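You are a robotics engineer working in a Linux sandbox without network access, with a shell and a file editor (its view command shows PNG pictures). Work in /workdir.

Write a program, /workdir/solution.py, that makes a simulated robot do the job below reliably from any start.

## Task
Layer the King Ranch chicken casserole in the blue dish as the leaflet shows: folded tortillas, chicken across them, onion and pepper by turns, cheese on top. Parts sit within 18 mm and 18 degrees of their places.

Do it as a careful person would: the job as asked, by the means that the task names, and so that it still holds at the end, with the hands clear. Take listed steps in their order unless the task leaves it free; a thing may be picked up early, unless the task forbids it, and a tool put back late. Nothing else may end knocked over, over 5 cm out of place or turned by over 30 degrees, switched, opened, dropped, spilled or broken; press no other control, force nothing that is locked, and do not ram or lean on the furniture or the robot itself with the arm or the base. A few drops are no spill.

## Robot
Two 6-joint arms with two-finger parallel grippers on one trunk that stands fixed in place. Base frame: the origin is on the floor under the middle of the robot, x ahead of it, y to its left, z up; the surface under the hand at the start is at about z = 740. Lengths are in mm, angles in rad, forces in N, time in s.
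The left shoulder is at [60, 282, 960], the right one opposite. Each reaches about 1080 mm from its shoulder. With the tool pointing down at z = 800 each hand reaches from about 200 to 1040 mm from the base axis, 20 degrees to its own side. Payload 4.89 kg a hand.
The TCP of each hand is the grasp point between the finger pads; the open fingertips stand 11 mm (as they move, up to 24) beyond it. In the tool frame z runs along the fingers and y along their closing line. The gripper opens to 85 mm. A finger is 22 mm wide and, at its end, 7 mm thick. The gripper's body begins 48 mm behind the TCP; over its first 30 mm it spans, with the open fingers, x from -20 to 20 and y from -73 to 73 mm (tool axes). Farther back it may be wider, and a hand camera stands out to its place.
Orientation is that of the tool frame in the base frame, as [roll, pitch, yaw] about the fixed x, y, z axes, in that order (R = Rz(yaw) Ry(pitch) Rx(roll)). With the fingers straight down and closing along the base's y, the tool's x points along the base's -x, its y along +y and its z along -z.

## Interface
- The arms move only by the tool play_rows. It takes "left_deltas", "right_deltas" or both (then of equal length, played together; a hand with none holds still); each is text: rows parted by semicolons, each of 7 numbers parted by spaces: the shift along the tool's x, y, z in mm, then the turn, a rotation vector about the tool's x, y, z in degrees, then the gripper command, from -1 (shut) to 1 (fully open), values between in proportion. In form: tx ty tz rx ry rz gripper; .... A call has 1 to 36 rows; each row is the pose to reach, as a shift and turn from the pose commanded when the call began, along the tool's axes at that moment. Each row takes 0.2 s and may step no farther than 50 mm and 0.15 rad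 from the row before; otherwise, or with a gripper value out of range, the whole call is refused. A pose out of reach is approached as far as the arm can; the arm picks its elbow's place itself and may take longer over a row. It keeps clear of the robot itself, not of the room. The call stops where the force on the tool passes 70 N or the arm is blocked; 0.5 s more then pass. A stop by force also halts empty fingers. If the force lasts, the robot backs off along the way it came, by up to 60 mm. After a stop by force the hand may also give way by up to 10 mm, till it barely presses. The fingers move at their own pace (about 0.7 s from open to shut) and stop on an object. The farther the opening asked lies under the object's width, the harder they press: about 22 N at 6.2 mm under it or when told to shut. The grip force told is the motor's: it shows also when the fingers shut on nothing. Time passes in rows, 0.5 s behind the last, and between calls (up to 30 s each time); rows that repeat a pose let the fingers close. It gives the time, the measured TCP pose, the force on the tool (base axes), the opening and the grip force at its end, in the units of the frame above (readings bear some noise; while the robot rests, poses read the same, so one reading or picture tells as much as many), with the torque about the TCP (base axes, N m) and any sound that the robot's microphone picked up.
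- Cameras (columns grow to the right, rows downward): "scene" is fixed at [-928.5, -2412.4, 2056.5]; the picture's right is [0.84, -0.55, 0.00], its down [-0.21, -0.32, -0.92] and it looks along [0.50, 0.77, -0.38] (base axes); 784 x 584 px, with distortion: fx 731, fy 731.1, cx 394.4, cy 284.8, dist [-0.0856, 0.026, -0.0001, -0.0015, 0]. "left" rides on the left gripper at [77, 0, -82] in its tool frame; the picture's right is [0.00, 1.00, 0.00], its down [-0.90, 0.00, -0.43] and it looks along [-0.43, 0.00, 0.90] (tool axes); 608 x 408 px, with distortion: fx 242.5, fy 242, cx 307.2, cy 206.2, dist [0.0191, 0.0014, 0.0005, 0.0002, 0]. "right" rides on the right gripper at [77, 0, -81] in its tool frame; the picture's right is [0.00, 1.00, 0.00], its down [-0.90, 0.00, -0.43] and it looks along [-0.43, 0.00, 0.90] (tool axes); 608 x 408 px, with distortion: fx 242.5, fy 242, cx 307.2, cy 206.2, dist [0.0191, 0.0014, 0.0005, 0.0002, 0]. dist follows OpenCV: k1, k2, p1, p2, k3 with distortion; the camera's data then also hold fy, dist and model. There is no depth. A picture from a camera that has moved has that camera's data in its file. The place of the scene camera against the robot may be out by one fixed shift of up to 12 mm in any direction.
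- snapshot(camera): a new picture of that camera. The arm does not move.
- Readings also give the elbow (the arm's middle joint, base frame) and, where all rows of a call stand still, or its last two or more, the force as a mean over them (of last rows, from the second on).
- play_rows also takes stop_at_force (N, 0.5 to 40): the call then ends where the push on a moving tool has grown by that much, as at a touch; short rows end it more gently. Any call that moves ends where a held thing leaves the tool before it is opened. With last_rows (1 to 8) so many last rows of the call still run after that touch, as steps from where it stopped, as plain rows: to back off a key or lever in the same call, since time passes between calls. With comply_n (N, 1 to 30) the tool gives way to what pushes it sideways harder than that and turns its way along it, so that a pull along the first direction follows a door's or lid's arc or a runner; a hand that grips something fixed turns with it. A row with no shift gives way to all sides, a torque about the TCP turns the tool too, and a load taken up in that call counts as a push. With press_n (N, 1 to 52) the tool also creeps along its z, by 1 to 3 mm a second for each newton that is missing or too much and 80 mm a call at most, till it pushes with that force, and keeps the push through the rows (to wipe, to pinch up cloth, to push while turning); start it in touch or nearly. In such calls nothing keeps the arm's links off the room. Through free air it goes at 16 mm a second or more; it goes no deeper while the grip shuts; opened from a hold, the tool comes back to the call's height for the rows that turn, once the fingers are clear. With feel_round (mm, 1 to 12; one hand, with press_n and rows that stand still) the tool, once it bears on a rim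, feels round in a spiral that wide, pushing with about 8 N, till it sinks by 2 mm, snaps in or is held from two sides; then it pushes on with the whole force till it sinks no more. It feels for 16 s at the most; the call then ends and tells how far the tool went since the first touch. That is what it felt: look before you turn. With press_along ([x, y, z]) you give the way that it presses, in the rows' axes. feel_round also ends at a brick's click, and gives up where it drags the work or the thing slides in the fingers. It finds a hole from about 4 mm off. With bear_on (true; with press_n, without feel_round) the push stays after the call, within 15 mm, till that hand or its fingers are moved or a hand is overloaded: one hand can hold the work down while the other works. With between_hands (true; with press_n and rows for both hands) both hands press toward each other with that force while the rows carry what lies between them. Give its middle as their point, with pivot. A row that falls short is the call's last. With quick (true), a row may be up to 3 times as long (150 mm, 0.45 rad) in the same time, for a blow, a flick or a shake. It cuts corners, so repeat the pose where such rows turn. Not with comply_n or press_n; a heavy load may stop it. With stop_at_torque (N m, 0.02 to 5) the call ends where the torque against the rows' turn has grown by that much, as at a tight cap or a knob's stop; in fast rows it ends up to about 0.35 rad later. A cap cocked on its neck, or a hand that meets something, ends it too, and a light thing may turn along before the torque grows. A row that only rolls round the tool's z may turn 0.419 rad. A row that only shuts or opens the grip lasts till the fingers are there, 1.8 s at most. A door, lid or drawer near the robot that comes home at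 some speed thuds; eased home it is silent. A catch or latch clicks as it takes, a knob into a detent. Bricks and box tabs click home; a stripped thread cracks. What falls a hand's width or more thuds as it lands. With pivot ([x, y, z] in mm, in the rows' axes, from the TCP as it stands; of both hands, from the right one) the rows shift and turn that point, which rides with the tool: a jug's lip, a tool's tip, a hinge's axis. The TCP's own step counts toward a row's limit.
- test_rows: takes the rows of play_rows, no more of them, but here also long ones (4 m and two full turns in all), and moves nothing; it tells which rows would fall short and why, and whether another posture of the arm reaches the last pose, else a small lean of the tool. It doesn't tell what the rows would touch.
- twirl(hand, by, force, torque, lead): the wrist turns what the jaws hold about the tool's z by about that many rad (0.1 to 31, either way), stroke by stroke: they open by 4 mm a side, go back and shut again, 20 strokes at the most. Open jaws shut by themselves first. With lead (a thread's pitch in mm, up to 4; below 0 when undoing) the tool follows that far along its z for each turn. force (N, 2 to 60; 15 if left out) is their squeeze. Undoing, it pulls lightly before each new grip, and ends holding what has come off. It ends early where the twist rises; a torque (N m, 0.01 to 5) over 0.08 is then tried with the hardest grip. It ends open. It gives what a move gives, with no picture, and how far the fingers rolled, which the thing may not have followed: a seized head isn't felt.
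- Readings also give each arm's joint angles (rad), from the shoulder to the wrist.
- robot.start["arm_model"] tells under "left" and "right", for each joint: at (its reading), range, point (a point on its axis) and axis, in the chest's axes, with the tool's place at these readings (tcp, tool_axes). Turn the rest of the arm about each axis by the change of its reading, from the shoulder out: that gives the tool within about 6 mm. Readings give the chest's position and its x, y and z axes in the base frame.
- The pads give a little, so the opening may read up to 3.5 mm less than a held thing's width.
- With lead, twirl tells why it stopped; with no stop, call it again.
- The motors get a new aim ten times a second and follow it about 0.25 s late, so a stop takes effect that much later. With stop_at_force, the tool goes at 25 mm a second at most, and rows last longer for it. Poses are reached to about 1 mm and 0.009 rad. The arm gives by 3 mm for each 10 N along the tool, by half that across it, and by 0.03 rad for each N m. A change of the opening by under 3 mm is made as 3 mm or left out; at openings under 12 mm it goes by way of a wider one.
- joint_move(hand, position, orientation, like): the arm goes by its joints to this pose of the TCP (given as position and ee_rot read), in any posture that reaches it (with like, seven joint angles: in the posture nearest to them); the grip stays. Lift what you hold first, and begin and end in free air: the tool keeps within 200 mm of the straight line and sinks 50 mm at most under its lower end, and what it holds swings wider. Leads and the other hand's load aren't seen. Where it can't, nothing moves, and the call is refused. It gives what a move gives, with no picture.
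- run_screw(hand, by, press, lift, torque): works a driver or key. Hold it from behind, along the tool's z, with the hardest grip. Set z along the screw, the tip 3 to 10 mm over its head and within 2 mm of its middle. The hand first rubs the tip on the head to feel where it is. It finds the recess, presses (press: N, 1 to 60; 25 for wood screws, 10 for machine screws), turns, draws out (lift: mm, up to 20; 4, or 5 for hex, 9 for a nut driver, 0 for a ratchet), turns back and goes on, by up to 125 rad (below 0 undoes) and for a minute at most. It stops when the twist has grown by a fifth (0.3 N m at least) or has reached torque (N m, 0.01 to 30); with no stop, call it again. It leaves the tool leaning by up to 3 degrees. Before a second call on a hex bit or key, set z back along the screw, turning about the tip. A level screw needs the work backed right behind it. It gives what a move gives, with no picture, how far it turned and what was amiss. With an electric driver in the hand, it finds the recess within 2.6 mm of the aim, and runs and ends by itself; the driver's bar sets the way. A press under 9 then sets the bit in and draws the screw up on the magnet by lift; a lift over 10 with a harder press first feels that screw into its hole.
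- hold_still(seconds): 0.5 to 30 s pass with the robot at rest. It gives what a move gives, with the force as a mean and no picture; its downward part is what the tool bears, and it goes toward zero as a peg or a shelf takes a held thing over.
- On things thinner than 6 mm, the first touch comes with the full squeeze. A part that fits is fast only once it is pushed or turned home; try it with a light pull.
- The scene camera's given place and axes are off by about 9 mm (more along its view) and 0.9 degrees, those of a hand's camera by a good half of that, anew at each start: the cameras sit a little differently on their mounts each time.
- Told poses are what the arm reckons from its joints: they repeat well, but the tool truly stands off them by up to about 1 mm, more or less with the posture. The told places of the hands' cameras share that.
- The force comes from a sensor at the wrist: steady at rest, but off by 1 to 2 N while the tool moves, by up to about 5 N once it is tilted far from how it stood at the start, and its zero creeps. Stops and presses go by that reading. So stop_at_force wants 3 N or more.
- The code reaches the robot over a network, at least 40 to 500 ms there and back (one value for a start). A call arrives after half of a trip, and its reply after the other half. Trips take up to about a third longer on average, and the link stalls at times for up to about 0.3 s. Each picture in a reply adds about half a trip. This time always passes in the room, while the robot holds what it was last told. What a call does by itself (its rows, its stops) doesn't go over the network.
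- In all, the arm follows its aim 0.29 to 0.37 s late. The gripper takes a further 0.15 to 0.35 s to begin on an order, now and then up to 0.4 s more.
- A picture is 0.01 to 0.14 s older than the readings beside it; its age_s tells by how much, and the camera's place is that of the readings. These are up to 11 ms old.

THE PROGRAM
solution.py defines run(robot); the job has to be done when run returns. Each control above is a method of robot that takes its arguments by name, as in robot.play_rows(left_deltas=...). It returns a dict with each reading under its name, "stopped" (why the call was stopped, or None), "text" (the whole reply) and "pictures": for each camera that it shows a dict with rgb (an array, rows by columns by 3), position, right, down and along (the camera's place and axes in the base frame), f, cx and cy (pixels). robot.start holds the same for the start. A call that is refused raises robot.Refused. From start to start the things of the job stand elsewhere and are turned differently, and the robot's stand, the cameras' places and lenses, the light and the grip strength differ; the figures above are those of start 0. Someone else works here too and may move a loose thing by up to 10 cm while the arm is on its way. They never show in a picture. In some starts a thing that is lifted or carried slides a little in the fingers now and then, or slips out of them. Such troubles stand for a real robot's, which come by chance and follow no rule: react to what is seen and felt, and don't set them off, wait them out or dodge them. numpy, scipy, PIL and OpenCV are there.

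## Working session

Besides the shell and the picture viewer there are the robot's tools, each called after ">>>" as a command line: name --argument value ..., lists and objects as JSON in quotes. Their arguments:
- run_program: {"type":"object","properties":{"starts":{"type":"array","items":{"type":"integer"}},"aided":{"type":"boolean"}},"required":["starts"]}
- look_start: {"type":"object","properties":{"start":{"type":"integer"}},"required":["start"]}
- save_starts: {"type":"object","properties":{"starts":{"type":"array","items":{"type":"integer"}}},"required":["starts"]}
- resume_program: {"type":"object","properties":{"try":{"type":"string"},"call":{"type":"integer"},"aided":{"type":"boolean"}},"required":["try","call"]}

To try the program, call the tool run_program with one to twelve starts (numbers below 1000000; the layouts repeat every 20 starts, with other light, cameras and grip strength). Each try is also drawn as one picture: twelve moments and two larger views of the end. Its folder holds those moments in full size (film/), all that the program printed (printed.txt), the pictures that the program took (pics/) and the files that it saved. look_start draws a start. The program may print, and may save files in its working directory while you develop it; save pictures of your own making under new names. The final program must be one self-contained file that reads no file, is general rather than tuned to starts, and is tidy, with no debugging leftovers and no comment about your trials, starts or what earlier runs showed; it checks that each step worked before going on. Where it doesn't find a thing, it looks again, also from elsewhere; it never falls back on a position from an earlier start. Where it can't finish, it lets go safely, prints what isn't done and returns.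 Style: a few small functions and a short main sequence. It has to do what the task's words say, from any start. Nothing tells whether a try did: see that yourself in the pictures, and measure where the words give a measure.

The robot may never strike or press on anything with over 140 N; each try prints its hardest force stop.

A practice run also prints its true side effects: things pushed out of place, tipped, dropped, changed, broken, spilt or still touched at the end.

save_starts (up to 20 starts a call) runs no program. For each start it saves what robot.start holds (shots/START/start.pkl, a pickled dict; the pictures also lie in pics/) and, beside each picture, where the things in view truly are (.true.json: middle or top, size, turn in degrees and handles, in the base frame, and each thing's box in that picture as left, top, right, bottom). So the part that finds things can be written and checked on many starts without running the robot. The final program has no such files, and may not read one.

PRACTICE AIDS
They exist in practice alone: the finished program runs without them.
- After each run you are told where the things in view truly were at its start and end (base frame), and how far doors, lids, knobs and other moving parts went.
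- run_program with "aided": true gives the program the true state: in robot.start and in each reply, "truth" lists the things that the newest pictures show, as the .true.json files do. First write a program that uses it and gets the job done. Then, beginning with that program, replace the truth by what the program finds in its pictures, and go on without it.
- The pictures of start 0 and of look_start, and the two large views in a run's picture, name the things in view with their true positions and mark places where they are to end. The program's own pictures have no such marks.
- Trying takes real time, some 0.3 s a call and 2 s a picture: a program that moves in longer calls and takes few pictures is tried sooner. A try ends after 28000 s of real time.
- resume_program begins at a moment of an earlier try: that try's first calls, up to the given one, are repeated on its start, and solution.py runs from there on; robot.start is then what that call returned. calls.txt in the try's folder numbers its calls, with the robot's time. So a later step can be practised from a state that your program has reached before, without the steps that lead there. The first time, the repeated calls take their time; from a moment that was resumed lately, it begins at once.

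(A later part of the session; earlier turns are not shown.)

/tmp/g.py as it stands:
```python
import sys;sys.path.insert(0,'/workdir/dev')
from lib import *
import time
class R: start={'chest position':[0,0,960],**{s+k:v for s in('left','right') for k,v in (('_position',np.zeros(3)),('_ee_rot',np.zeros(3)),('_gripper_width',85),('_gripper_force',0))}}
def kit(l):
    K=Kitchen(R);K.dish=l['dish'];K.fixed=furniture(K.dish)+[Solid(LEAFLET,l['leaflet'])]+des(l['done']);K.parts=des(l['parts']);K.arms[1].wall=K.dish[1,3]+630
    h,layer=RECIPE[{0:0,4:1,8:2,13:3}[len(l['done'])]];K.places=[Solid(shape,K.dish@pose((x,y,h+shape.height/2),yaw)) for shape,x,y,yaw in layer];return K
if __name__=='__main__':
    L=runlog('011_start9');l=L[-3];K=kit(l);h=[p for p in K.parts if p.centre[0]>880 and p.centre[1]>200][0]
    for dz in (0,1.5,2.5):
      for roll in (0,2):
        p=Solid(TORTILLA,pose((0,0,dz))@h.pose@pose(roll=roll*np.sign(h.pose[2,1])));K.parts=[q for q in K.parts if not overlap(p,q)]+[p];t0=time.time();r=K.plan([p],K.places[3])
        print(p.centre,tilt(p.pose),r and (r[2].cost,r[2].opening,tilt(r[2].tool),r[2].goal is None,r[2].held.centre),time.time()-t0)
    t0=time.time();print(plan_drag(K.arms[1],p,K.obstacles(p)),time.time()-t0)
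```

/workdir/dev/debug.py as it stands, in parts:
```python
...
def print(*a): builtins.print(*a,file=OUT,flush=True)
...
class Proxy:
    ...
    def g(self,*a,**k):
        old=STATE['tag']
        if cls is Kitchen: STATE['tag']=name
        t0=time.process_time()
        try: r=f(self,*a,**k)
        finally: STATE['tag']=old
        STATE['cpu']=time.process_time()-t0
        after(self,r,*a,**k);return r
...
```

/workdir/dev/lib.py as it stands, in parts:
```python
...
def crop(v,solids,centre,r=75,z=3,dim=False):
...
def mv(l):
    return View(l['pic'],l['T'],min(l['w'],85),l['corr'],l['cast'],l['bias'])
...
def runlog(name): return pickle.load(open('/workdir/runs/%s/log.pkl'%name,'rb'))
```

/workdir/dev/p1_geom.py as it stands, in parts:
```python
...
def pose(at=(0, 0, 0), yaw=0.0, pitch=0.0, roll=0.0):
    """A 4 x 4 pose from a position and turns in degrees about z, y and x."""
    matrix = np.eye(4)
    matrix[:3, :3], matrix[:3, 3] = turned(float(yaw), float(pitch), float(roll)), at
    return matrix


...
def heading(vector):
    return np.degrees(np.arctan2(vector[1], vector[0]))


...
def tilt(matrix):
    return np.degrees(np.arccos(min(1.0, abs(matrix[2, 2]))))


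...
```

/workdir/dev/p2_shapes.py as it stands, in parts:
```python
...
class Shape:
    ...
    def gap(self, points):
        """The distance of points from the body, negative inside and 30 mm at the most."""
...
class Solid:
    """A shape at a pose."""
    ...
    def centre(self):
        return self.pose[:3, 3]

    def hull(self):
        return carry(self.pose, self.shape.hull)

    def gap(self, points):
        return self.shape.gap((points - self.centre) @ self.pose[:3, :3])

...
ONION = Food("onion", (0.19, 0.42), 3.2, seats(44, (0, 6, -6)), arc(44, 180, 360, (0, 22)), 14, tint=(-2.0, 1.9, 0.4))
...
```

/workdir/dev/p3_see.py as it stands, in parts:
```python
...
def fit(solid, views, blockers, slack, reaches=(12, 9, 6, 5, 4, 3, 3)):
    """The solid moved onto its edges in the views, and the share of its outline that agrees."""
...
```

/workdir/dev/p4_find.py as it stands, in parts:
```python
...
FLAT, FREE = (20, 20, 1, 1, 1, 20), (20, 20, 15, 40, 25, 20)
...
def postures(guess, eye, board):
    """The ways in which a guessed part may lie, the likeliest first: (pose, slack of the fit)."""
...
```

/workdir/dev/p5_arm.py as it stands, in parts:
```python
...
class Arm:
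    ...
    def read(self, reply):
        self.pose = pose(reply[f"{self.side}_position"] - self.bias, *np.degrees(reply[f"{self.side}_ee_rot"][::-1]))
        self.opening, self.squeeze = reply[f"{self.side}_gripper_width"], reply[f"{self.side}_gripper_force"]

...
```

```bash
cd /workdir/runs; grep -vE "^  (seen|truth)" 012_start5/log.txt | cut -c1-200 | head -190
```

```text
dish [578.4  21.2 754.    0.    0.   -0.1] bias [ 1.  -1.4  0. ] leaflet [963.9  37.  847.6] parts 18 [4, 4, 5, 1, 1, 3] cpu 61
  plan 4 tortilla@[  0.2  96.  769. ] y-0 t0 -> left cost 9.0 open 64 tilt 0 held [-0.   0.  16.6]  cpu 4
#37 t=108 examine tortilla@[-15.1 304.8 760. ] y0 t0 0.94 err [-1.8  1.  -1. ] tilt 0
  plan 1 tortilla@[  0.2  96.  769. ] y-0 t0 -> left cost 9.8 open 64 tilt 0 held [-0.   0.  17.6]  cpu 1
   grip 46.0 -> 48.5 5.9N
  pick True last 0.88 0.6
   inhand err [-1.9 -1.  -1.1] yaw -0 tilt 20 20 
   grip 55.0 -> 54.7 0.1N
  put tortilla@[  0.2  91.  769. ] y-0 t0
  plan 3 tortilla@[ -0.2 -96.  769. ] y-0 t0 -> left cost 9.0 open 64 tilt 0 held [-0.   0.  16.6]  cpu 4
#57 t=153 examine tortilla@[155.  224.8 760.2] y0 t0 0.93 err [-1.7  1.  -0.8] tilt 0
  plan 1 tortilla@[ -0.2 -96.  769. ] y-0 t0 -> left cost 9.0 open 64 tilt 0 held [-0.   0.  16.6]  cpu 2
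   grip 46.0 -> 48.0 7.0N
  pick True last 0.88 1.0
   inhand err [-1.8 -0.3 -1. ] yaw -0 tilt 20 20 
   grip 55.0 -> 54.7 0.0N
  put tortilla@[ -0.2 -91.  769. ] y-0 t0
  plan 1 tortilla@[  0.1  32.  769. ] y-0 t0 -> left cost 11.4 open 59 tilt 5 held [-0.   0.  20.6]  cpu 1
#77 t=197 examine tortilla@[-15.1 224.7 760.2] y0 t1 0.93 err [-1.7  1.  -0.8] tilt 0
  plan 1 tortilla@[  0.1  32.  769. ] y-0 t0 -> left cost 11.5 open 59 tilt 5 held [-0.   0.  20.6]  cpu 1
   grip 46.0 -> 48.5 7.5N
  pick True last 0.88 0.8
   inhand err [-1.8 -1.1 -0.8] yaw 0 tilt 10 5 
   grip 55.0 -> 54.7 0.1N
  put tortilla@[  0.1  32.  769. ] y-0 t0
  ASTRAY True ['tortilla@[  0.4 -93.9 768.9] y-0 t1 1.06 err [-1.2  0.4 -0.1] tilt 0', 'tortilla@[  0.9  31.9 768.1] y0 t1 1.05 err [-0.8  1.2 -0.9] tilt 0', 'tortilla@[  1.   93.9 767.5] y-1 t1 1.00 
  ASTRAY None [] cpu 8
  SEARCH [4, 4, 5, 1, 1, 3]
  plan 1 tortilla@[ -0.1 -32.  769. ] y-0 t0 -> left cost 7.5 open 64 tilt 24 held [-0.   0.  17.6]  cpu 0
#121 t=306 examine tortilla@[260.3 346.4 756.7] y-89 t28 0.82 err [-1.4  1.7 -0.3] tilt 27
  plan 1 tortilla@[ -0.1 -32.  769. ] y-0 t0 -> left cost 7.8 open 64 tilt 20 held [-0.   0.  16.6]  cpu 0
   grip 46.0 -> 48.7 8.9N
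  pick True last 0.89 2.6
   inhand err [-0.4 -0.8 -0.2] yaw 0 tilt 8 0 
   grip 55.0 -> 54.7 0.1N
  put tortilla@[ -0.1 -32.  769. ] y-0 t0
  plan 4 chicken@[ 34.1  61.9 785. ] y90 t0 -> right cost 1.8 open 59 tilt 0 held [-0.   0.  15.4]  cpu 0
#142 t=357 examine chicken@[ -50.2 -256.3  762. ] y90 t0 0.99 err [-1.8  0.9 -1. ] tilt 0
  plan 1 chicken@[ 34.1  61.9 785. ] y90 t0 -> right cost 1.8 open 59 tilt 0 held [-0.   0.  15.4]  cpu 0
   grip 41.5 -> 43.7 8.6N
  pick True last 0.93 1.6
   inhand err [ 0.7 -0.4 -1. ] yaw 0 tilt 5 5 
   grip 50.0 -> 49.9 0.0N
  put chicken@[ 34.1  61.9 785. ] y90 t0
  plan 3 chicken@[-33.9  62.1 785. ] y90 t0 -> right cost 1.8 open 59 tilt 0 held [-0.   0.  15.4]  cpu 0
#162 t=400 examine chicken@[ 109.6 -256.2  762.1] y90 t0 1.00 err [-2.   1.1 -0.9] tilt 0
  plan 1 chicken@[-33.9  62.1 785. ] y90 t0 -> right cost 1.8 open 59 tilt 0 held [-0.   0.  15.4]  cpu 0
   grip 41.5 -> 43.9 6.5N
  pick True last 0.95 1.7
   inhand err [ 1.  -0.6 -0.9] yaw -0 tilt 5 5 
   grip 50.0 -> 50.4 0.1N
  put chicken@[-33.9  62.1 785. ] y90 t0
  plan 2 chicken@[ 33.9 -62.1 785. ] y90 t0 -> right cost 1.8 open 59 tilt 1 held [-0.   0.  15.4]  cpu 0
#182 t=444 examine chicken@[ 190.1 -256.2  762. ] y90 t1 1.01 err [-1.6  1.  -1. ] tilt 0
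  plan 1 chicken@[ 33.9 -62.1 785. ] y90 t0 -> right cost 2.5 open 59 tilt 1 held [-0.   0.  16.4]  cpu 0
   grip 41.5 -> 43.7 8.2N
  pick True last 0.96 1.7
   inhand err [ 1.1 -0.5 -0.7] yaw 0 tilt 1 0 
   grip 50.0 -> 49.9 0.1N
  put chicken@[ 33.9 -62.1 785. ] y-90 t0
  plan 1 chicken@[-34.1 -61.9 785. ] y90 t0 -> right cost 3.0 open 59 tilt 1 held [-0.   0.  17.4]  cpu 0
#202 t=493 examine chicken@[  26.7 -281.3  762. ] y86 t1 0.97 err [-1.9  0.9 -1. ] tilt 0
  plan 1 chicken@[-34.1 -61.9 785. ] y90 t0 -> right cost 3.0 open 59 tilt 1 held [-0.   0.  17.4]  cpu 0
   grip 41.5 -> 43.7 9.0N
  pick True last 0.94 1.7
   inhand err [ 0.1 -1.7 -1. ] yaw -1 tilt 1 0 
   grip 50.0 -> 49.9 0.0N
  put chicken@[-34.1 -61.9 785. ] y90 t0
  plan 5 onion@[  0.2  98.  801. ] y-0 t0 -> right cost 7.9 open 58 tilt 0 held [-0.   0.  17.6]  cpu 10
#222 t=546 examine onion@[ 210.5 -379.3  759.3] y-129 t0 0.99 err [-2.1  1.  -1.7] tilt 0
  plan 1 onion@[  0.2  98.  801. ] y-0 t0 -> right cost 8.3 open 58 tilt 0 held [-0.   0.  19.6]  cpu 2
   grip 40.8 -> 42.7 5.8N
  pick True last 0.98 2.8
   inhand err [ 0.6  0.6 -1.8] yaw -1 tilt 20 20 
   grip 49.0 -> 49.2 0.1N
  put onion@[  0.2  95.5 801. ] y-0 t0
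  plan 1 green pepper@[  0.1  49.  801. ] y-0 t0 -> left cost 0.5 open 23 tilt 0 held [-0.  8. 20.]  cpu 0
#243 t=597 examine green pepper@[-71.2 393.7 759.3] y-101 t0 0.92 err [-1.9  1.  -1.7] tilt 0
  plan 1 green pepper@[  0.1  49.  801. ] y-0 t0 -> left cost 1.2 open 23 tilt 0 held [-0.  8. 21.]  cpu 0
   grip 7.0 -> 9.1 8.3N
  pick True last 0.94 2.4
   inhand err [ 0.2 -2.1  1.2] yaw -1 tilt 0 0 
   grip 14.0 -> 13.9 0.1N
  put green pepper@[  0.1  49.  801. ] y-0 t0
  plan 4 onion@[ -0.2 -98.  801. ] y-0 t0 -> left cost 11.0 open 58 tilt 33 held [-0.   0.  21.6]  cpu 8
  ASTRAY None ['onion@[-131.8 -223.8  755.7] y96 t3 0.97 err [-3.5  1.5  1.7] tilt 21'] cpu 2
#269 t=656 examine GONE onion@[-375.4  -92.4  760.9] y-85 t33 None None
  plan 2 onion@[ -0.2 -98.  801. ] y-0 t0 -> right cost 9.3 open 58 tilt 3 held [-0.   0.  21.6]  cpu 3
#276 t=674 examine onion@[-130.6 -224.7  755.8] y95 t29 0.88 err [-2.3  0.6  1.8] tilt 21
  plan 1 onion@[ -0.2 -98.  801. ] y-0 t0 -> right cost 11.5 open 58 tilt 29 held [-0.   0.  23.6]  cpu 2
   grip 40.8 -> 41.3 0.3N
   grip 37.8 -> 37.7 0.4N
   grip 58.0 -> 58.3 0.1N
  pick False last 0.88 3.4
  plan 2 onion@[ -0.2 -98.  801. ] y-0 t0 -> right cost 9.3 open 58 tilt 18 held [-0.   0.  18.6]  cpu 2
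#289 t=706 examine onion@[  73.7 -428.   754.1] y-52 t18 0.98 err [-2.   1.3 -1.9] tilt 17
  plan 1 onion@[ -0.2 -98.  801. ] y-0 t0 -> right cost 9.3 open 58 tilt 18 held [-0.   0.  18.6]  cpu 2
   grip 40.8 -> 43.2 4.9N
  pick True last 0.99 1.8
   inhand err [-2.6  1.2  0.9] yaw 0 tilt 22 20 
   grip 49.0 -> 49.2 0.0N
  put onion@[ -0.2 -95.5 801. ] y-0 t0
  plan 1 red pepper@[ -0.1 -49.  801. ] y-0 t0 -> left cost 4.2 open 23 tilt 0 held [-0.  8. 20.]  cpu 0
#310 t=755 examine red pepper@[172.1 320.6 759.5] y50 t0 0.96 err [-2.6  1.8 -1.5] tilt 0
  plan 1 red pepper@[ -0.1 -49.  801. ] y-0 t0 -> left cost 4.9 open 23 tilt 0 held [-0.  8. 21.]  cpu 1
   grip 7.0 -> 9.1 25.1N
  pick True last 0.95 1.4
   inhand err [-1.3 -2.5 -1.6] yaw 1 tilt 5 5 
   grip 14.0 -> 13.9 0.0N
  put red pepper@[ -0.1 -49.  801. ] y-0 t0
  plan 1 onion@[  0.   0. 801.] y-0 t0 -> right cost 6.5 open 58 tilt 29 held [-0.   0.  23.6]  cpu 0
#331 t=800 examine onion@[-129.3 -224.9  756. ] y94 t30 0.94 err [-3.   0.3  1. ] tilt 22
  plan 1 onion@[  0.   0. 801.] y-0 t0 -> right cost 6.5 open 58 tilt 30 held [-0.   0.  23.6]  cpu 0
   grip 40.8 -> 41.3 0.8N
   grip 37.8 -> 37.7 0.8N
   grip 58.0 -> 58.3 0.1N
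  pick False last 0.90 3.5
  plan 1 onion@[  0.   0. 801.] y-0 t0 -> right cost 6.5 open 58 tilt 30 held [-0.   0.  23.6]  cpu 0
#344 t=831 examine onion@[-129.1 -224.9  756.3] y94 t30 0.93 err [-2.7  0.3  1.3] tilt 22
  plan 1 onion@[  0.   0. 801.] y-0 t0 -> right cost 6.5 open 58 tilt 30 held [-0.   0.  23.6]  cpu 0
   grip 40.8 -> 41.3 0.7N
   grip 37.8 -> 37.7 0.4N
   grip 58.0 -> 58.3 0.1N
  pick False last 0.88 3.5
  plan 1 onion@[  0.   0. 801.] y-0 t0 -> right cost 6.5 open 58 tilt 30 held [-0.   0.  23.6]  cpu 0
#357 t=861 examine onion@[-128.4 -225.   756.6] y93 t31 0.91 err [-3.1  0.3  1.6] tilt 23
  plan 1 onion@[  0.   0. 801.] y-0 t0 -> right cost 6.6 open 58 tilt 31 held [-0.   0.  23.6]  cpu 0
   grip 40.8 -> 41.3 0.1N
   grip 37.8 -> 38.4 0.1N
   grip 58.0 -> 58.3 0.1N
  pick False last 0.87 3.2
  plan 1 onion@[  0.   0. 801.] y-0 t0 -> right cost 6.6 open 58 tilt 31 held [-0.   0.  23.6]  cpu 0
#370 t=893 examine onion@[-127.4 -225.2  757.1] y92 t31 0.91 err [-3.   1.1  2.1] tilt 23
  plan 1 onion@[  0.   0. 801.] y-0 t0 -> right cost 6.6 open 58 tilt 31 held [-0.   0.  23.6]  cpu 0
   grip 40.8 -> 41.3 0.0N
   grip 37.8 -> 37.2 0.1N
   grip 58.0 -> 58.3 0.0N
  pick False last 0.84 3.5
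  plan 1 onion@[  0.   0. 801.] y-0 t0 -> right cost 6.6 open 58 tilt 31 held [-0.   0.  23.6]  cpu 0
#383 t=923 examine onion@[-126.1 -225.3  757.8] y91 t32 0.89 err [-2.7  1.   2.8] tilt 24
  plan 1 onion@[  0.   0. 801.] y-0 t0 -> right cost 6.5 open 58 tilt 28 held [-0.   0.  20.6]  cpu 0
   grip 40.8 -> 43.2 5.8N
  pick True last 0.79 3.2
   inhand err [0.9 0.3 2.9] yaw 1 tilt 6 0 
   grip 49.0 -> 49.7 0.1N
  put onion@[  0.   0. 801.] y-0 t0
  plan 3 cheese@[  0.2  88.  813. ] y90 t0 -> right cost 1.9 open 64 tilt 0 held [-0.   0.  20.6]  cpu 1
#403 t=966 examine cheese@[209.7 -66.9 757.1] y106 t0 0.97 err [-1.9  1.4 -1.9] tilt 0
  plan 1 cheese@[  0.2  88.  813. ] y90 t0 -> right cost 1.2 open 64 tilt 0 held [-0.   0.  19.6]  cpu 0
   grip 47.5 -> 49.7 7.9N
  pick True last 0.99 2.4
   inhand err [ 2.1 -0.1 -2.1] yaw -0 tilt 0 0 
   grip 55.0 -> 55.2 0.0N
  put cheese@[  0.2  88.  813. ] y90 t0
  plan 2 cheese@[ -0.2 -88.  813. ] y90 t0 -> left cost 1.3 open 64 tilt 1 held [-0.   0.  19.6]  cpu 0
#424 t=1012 examine cheese@[200.3 130.4 757.4] y-4 t1 0.98 err [-2.3  1.6 -1.6] tilt 0
  plan 1 cheese@[ -0.2 -88.  813. ] y90 t0 -> left cost 1.3 open 64 tilt 1 held [-0.   0.  19.6]  cpu 0
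   grip 47.5 -> 49.7 7.8N
  pick True last 0.99 0.4
   inhand err [-0.2 -1.2 -2. ] yaw -0 tilt 1 0 
   grip 55.0 -> 55.2 0.0N
  put cheese@[ -0.2 -88.  813. ] y90 t0
  plan 1 cheese@[  0.   0. 813.] y90 t0 -> left cost 5.6 open 85 tilt 1 held [-0.  -0.  12.9]  cpu 0
#444 t=1051 examine cheese@[133.7  13.  757.7] y96 t1 0.98 err [-2.   1.3 -1.3] tilt 0
  plan 1 cheese@[  0.   0. 813.] y90 t0 -> left cost 5.6 open 85 tilt 1 held [-0.  -0.  12.9]  cpu 1
   grip 73.5 -> 75.6 4.9N
  pick True last 1.00 3.5
   STOP 451 put stopped in row 5 (left hand): the held thing left the tool; the comman [655.2, 27.7, 864.3] [1.1, 1.0, 0.3] 73.9 0.1
   TRAVEL failed left [578.3  20.7 863.2] [654.2  29.1 864.3]
  put None
  ASTRAY None ['cheese@[131.3  14.  758.7] y96 t0 1.00 err [-3.3  1.3 -0.3] tilt 0'] cpu 2
  ASTRAY True ['cheese@[ -2.   85.5 811.6] y90 t1 0.89 err [-2.7 -0.2 -1.4] tilt 0', 'cheese@[ -1.2 -85.1 812. ] y89 t0 0.89 err [-1.9  2.2 -1. ] tilt 0'] cpu 1
  ASTRAY None [] cpu 6
  plan 1 cheese@[  0.   0. 813.] y90 t0 -> left cost 4.8 open 85 tilt 0 held [-0.  -0.  11.9]  cpu 0
#468 t=1105 examine cheese@[132.2  14.  757.4] y96 t0 0.98 err [-2.4  1.2 -1.6] tilt 0
  plan 1 cheese@[  0.   0. 813.] y90 t0 -> left cost 5.0 open 85 tilt 0 held [-0.  -0.  13.9]  cpu 0
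   grip 73.5 -> 75.6 5.6N
  pick True last 1.00 3.4
   inhand err [ 2.5  0.7 -1.3] yaw 0 tilt 0 0 
   grip 81.0 -> 81.1 0.0N
  put cheese@[  0.   0. 813.] y90 t0
RESULT worst 4 []
END t=1153 cpu=199
```

```bash
cd /workdir/dev; cat > /tmp/h.py <<'E'
exec(open('/tmp/g.py').read().split("if __name__")[0])
L=runlog('012_start5')
idx=[i for i,l in enumerate(L) if l['tag']=='examine' and 325<=l['n']<=331]
print([(i,L[i]['n']) for i in idx])
i=idx[-1]+1
l=L[i];K=kit(l);p=[q for q in K.parts if q.shape is ONION and abs(q.centre[1]+204)<20][0]
t=[t for t in l['truth'] if t['name'].startswith('half') and np.linalg.norm(t['centre']-p.centre)<20][0];print(t)
print(p.pose)
V=[mv(L[j]) for j in idx[-3:]+[i]]
ims=[crop(v,[p],p.centre,60,3) for v in V]
from PIL import Image
Image.fromarray(np.hstack(ims)).save('/tmp/o.png')
print('hull gap',gap(p.hull(),K.fixed).min(),gap(p.hull(),[]).min(),K.fixed[4].gap(p.hull()).min())
for sl in (FREE,):
  for at,_ in list(postures(Solid(ONION,pose(p.centre*(1,1,0)+(0,0,763),heading(p.pose[:3,0]))),V[0].pose[:3,3],K.fixed[4])):
    q,s=fit(Solid(ONION,at),V[:3],K.fixed[:1],sl);q2,s2=fit(q,V[:3],K.fixed[:1],sl,(5,5,4,3))
    print('%.0f'%tilt(at),q.centre-t['centre'],'%.0f %.2f'%(tilt(q.pose),s),q2.centre-t['centre'],'%.0f %.2f'%(tilt(q2.pose),s2),'gaps %.1f %.1f'%(gap(q2.hull(),[]).min(),K.fixed[4].gap(q2.hull()).min()))
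E
python /tmp/h.py
```

```text
[(120, 327), (121, 329), (122, 331)]
{'name': 'half onion slice', 'centre': [452.0, -204.0, 755.0], 'size': [44.0, 88.0, 14.0], 'yaw': 4.0, 'tilt': 22, 'foot_top_z': [740.0, 770.0]}
[[  -0.1   -0.9   -0.5  449. ]
 [   1.    -0.1   -0.1 -203.7]
 [   0.    -0.5    0.9  756. ]
 [   0.     0.     0.     1. ]]
hull gap -2.0 -2.0 2.830147786474683
0 [-2.7 -0.1 -2.1] 5 0.83 [-2.7 -0.1 -2.1] 5 0.82 gaps 3.6 -3.5
0 [-2.7 -0.1 -2.1] 5 0.83 [-2.7 -0.1 -2.1] 5 0.82 gaps 3.6 -3.5
22 [-2.7  0.5 -1.3] 30 0.97 [-2.7  0.5 -1.3] 30 0.97 gaps -4.0 0.8
24 [-2.2  0.8 -3.2] 22 0.96 [-2.6  0.5 -1.4] 29 0.97 gaps -3.9 0.5
24 [-2.1 -0.2 -3.3] 22 0.94 [-2.7  0.5 -1.3] 30 0.97 gaps -4.2 0.8
28 [-2.7 -0.2 -2. ] 5 0.83 [-2.7 -0.1 -2.1] 5 0.83 gaps 3.6 -3.5
28 [-2.7  0.5 -1.2] 30 0.97 [-2.7  0.5 -1.3] 30 0.97 gaps -4.0 0.8
```

View /tmp/o.png

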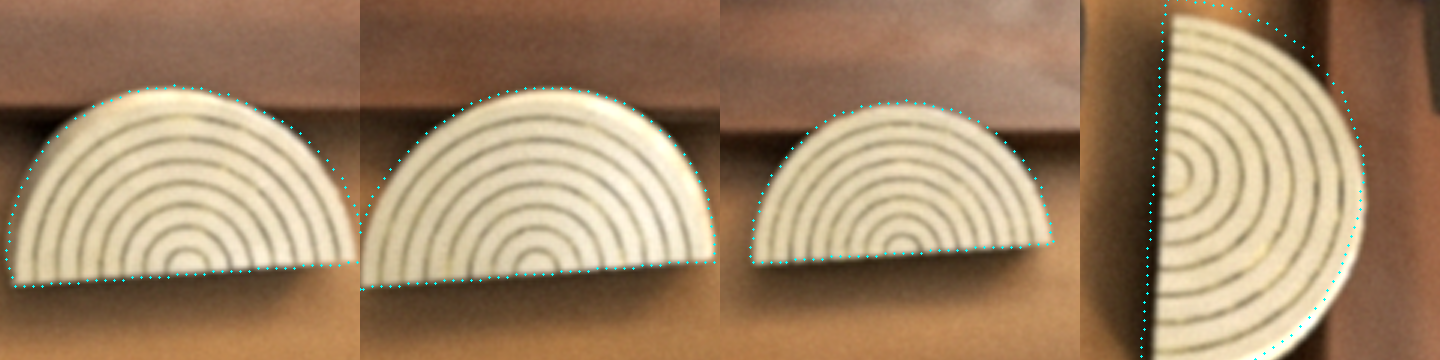

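```bash
cd /workdir/runs; grep -h " examine " 01[12]*/log.txt | grep -v GONE | grep -vE "tilt [0-3]$" | sed 's/^#[0-9]* t=[0-9]* examine //' | sort | cut -c1-110; echo; for d in 01[12]*; do echo -n "$d "; grep -h " examine " $d/log.txt | grep -E "tilt 0$" | sed 's/.*err \[//; s/\].*//' | python -c "
import sys,numpy as np
a=np.array([[float(x) for x in l.split()] for l in sys.stdin]);np.set_printoptions(precision=1,suppress=True);print(len(a),np.median(a,0),a.std(0))"; done
```

```text
chicken@[-123.9 -382.6  758.1] y1 t11 0.94 err [ 0.6  0.7 -1.9] tilt 12
green pepper@[  9.5 351.3 764.5] y180 t90 0.98 err [ 0.4  0.  -1.5] tilt 90
green pepper@[  9.8 351.5 764.5] y-1 t90 0.97 err [ 0.7  0.2 -1.5] tilt 90
green pepper@[  9.9 351.  764.5] y-1 t90 0.99 err [-0.2 -0.3 -1.5] tilt 90
green pepper@[ 10.  351.7 764.5] y178 t90 0.99 err [-0.   0.4 -1.5] tilt 90
green pepper@[ 10.3 350.2 764.5] y176 t90 0.98 err [ 0.2 -0.1 -1.5] tilt 90
green pepper@[ 10.3 430.9 750.6] y169 t89 0.97 err [ 0.3 -0.3 -1.4] tilt 90
green pepper@[ 10.4 430.9 750.6] y169 t89 0.97 err [ 0.3 -0.4 -1.4] tilt 90
green pepper@[ 10.7 350.8 764.5] y175 t90 0.98 err [ 0.6  0.5 -1.5] tilt 90
green pepper@[ 10.7 351.8 764.6] y178 t90 0.97 err [-0.4 -0.5 -1.4] tilt 90
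green pepper@[-56.9 390.  758.2] y-100 t87 0.83 err [-1.6  0.1  0.2] tilt 90
green pepper@[-57.  390.1 757.7] y-100 t89 0.85 err [-1.7  0.2 -0.3] tilt 90
green pepper@[-57.2 390.  757.5] y-100 t89 0.84 err [-1.9  0.1 -0.5] tilt 90
green pepper@[-57.2 390.  757.7] y-100 t88 0.85 err [-1.9  0.1 -0.3] tilt 90
green pepper@[-57.2 390.1 757.5] y-100 t89 0.84 err [-1.9  0.2 -0.5] tilt 90
green pepper@[-57.2 390.1 758. ] y-100 t88 0.85 err [-1.9  0.2 -0. ] tilt 90
green pepper@[-57.3 389.9 758. ] y-100 t89 0.85 err [-2.   0.1 -0. ] tilt 90
green pepper@[-57.3 390.  757.6] y-100 t89 0.85 err [-2.   0.2 -0.4] tilt 90
green pepper@[-57.3 390.1 757.1] y81 t89 0.86 err [-2.   0.2 -0.9] tilt 90
green pepper@[-57.3 390.2 757.4] y-100 t89 0.85 err [-2.   0.3 -0.6] tilt 90
green pepper@[-57.5 389.9 757.5] y-100 t88 0.85 err [-2.2 -0.  -0.5] tilt 90
green pepper@[-57.5 390.  757.4] y-100 t89 0.86 err [-2.1  0.1 -0.6] tilt 90
green pepper@[-57.6 390.1 757.6] y-100 t89 0.86 err [-2.3  0.2 -0.4] tilt 90
green pepper@[-57.8 389.8 757.5] y-100 t89 0.88 err [-2.5 -0.1 -0.5] tilt 90
green pepper@[-82.9 419.7 757.3] y-45 t27 0.87 err [-0.3 -0.1 -0.7] tilt 26
onion@[  39.8 -423.4  754.8] y179 t27 0.99 err [ 0.3 -0.5 -1.2] tilt 25
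onion@[  58.8 -419.4  757.1] y-64 t20 0.99 err [-0.2  0.3 -0.9] tilt 19
onion@[  59.  -419.4  756.9] y-65 t20 1.00 err [-0.   0.4 -1.1] tilt 19
onion@[  73.7 -428.   754.1] y-52 t18 0.98 err [-2.   1.3 -1.9] tilt 17
onion@[  79.5 -421.8  755.8] y67 t18 0.96 err [-0.4  0.7 -1.2] tilt 18
onion@[ -16.7 -409.7  759.8] y112 t18 0.96 err [-0.6  0.8 -1.2] tilt 18
onion@[ -86.9 -418.4  755.8] y-25 t27 1.01 err [ 0.1  0.3 -2.2] tilt 28
onion@[ -87.2 -418.2  755.7] y-25 t27 0.99 err [-0.2  0.5 -2.3] tilt 28
onion@[ 108.7 -423.4  755.7] y78 t16 0.98 err [ 0.7  0.5 -1.3] tilt 16
onion@[ 203.4 -419.1  757.4] y139 t14 0.98 err [ 0.4 -0.2 -1.6] tilt 15
onion@[ 236.3 -424.4  755.9] y80 t16 0.95 err [-0.6  1.1 -1.1] tilt 15
onion@[ 251.9 -418.7  756. ] y79 t20 0.99 err [-1.6  0.5 -2. ] tilt 21
onion@[ 260.7 -410.6  754.7] y-97 t27 0.96 err [-0.7 -1.5 -1.3] tilt 28
onion@[-113.6 -421.4  756.6] y107 t33 0.95 err [-1.1 -0.3 -1.4] tilt 33
onion@[-120.  -411.9  758.9] y24 t18 0.97 err [ 0.8  0.8 -0.1] tilt 14
onion@[-126.1 -225.3  757.8] y91 t32 0.89 err [-2.7  1.   2.8] tilt 24
onion@[-127.4 -225.2  757.1] y92 t31 0.91 err [-3.   1.1  2.1] tilt 23
onion@[-128.4 -225.   756.6] y93 t31 0.91 err [-3.1  0.3  1.6] tilt 23
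onion@[-129.1 -224.9  756.3] y94 t30 0.93 err [-2.7  0.3  1.3] tilt 22
onion@[-129.3 -224.9  756. ] y94 t30 0.94 err [-3.   0.3  1. ] tilt 22
onion@[-130.6 -224.7  755.8] y95 t29 0.88 err [-2.3  0.6  1.8] tilt 21
onion@[-131.  -234.8  755.5] y111 t30 0.93 err [ 0.5  0.5 -0.5] tilt 27
onion@[-140.5 -270.8  752.1] y-156 t12 0.99 err [-0.6 -0.2 -1.9] tilt 12
onion@[-148.2 -226.8  754.9] y-129 t10 0.95 err [-1.  -0.8  1.9] tilt 13
red pepper@[ 97.1 422.4 756. ] y-24 t24 0.91 err [ 1.1  0.3 -1. ] tilt 22
red pepper@[118.1 418.9 756.8] y-37 t28 0.88 err [ 0.3 -0.1 -1.2] tilt 27
red pepper@[147.  427.  750.7] y-176 t88 0.94 err [ 0.6 -0.1 -1.3] tilt 90
red pepper@[196.4 419.7 756.8] y-85 t15 0.91 err [ 0.4 -0.7 -2.2] tilt 14
tortilla@[260.3 346.4 756.7] y-89 t28 0.82 err [-1.4  1.7 -0.3] tilt 27
tortilla@[261.  346.4 757.5] y-89 t32 0.75 err [-0.7  1.5  0.5] tilt 27
tortilla@[266.7 350.8 753.3] y90 t20 0.94 err [ 0.6  0.5 -1.7] tilt 22
tortilla@[267.2 350.9 753.7] y90 t19 0.97 err [ 1.2  0.7 -1.3] tilt 22
tortilla@[267.4 351.5 753.2] y90 t20 0.95 err [ 1.5  0.7 -1.8] tilt 22
tortilla@[267.6 351.5 753.3] y90 t19 0.94 err [ 1.6  0.7 -1.7] tilt 22
tortilla@[267.7 351.5 753.2] y90 t19 0.95 err [ 1.7  0.7 -1.8] tilt 22
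tortilla@[267.9 351.6 754.8] y90 t19 0.96 err [ 1.9  0.8 -0.2] tilt 22
tortilla@[269.4 350.3 753. ] y90 t19 0.97 err [ 0.4  0.1 -1. ] tilt 21

011_start1 15 [ 0.4 -0.3 -0.6] [0.3 0.3 0.6]
011_start10 13 [-0.9  0.5 -1. ] [0.2 0.3 0.3]
011_start11 14 [-1.1  0.1 -0.9] [0.3 0.3 0.3]
011_start12 13 [ 0.7 -0.1 -0.3] [0.2 0.2 0.3]
011_start13 14 [-0.3  0.7 -0.5] [0.2 0.5 0.3]
011_start14 14 [-1.   0.1 -0.6] [0.2 0.2 0.6]
011_start16 14 [-0.6  1.2 -1.1] [0.5 0.3 0.3]
011_start3 17 [-0.8 -0.1 -0.9] [0.3 0.3 0.3]
011_start4 16 [ 0.5  0.8 -0.3] [0.3 0.3 0.5]
011_start5 10 [-2.1  1.1 -0.8] [0.1 0.4 0.4]
011_start8 14 [-1.4 -0.8 -1.1] [0.1 0.3 0.5]
011_start9 3 [ 0.6  0.  -0.3] [0.1 0.1 0.1]
012_start13 15 [-0.3  0.2  0.1] [0.2 0.4 0.7]
012_start5 14 [-1.9  1.  -1.1] [0.3 0.3 0.4]
012_start6 16 [-1.1  0.3 -1. ] [0.3 0.4 0.3]
012_start9 5 [ 0.7 -0.1  0.5] [0.9 0.3 0.7]
```

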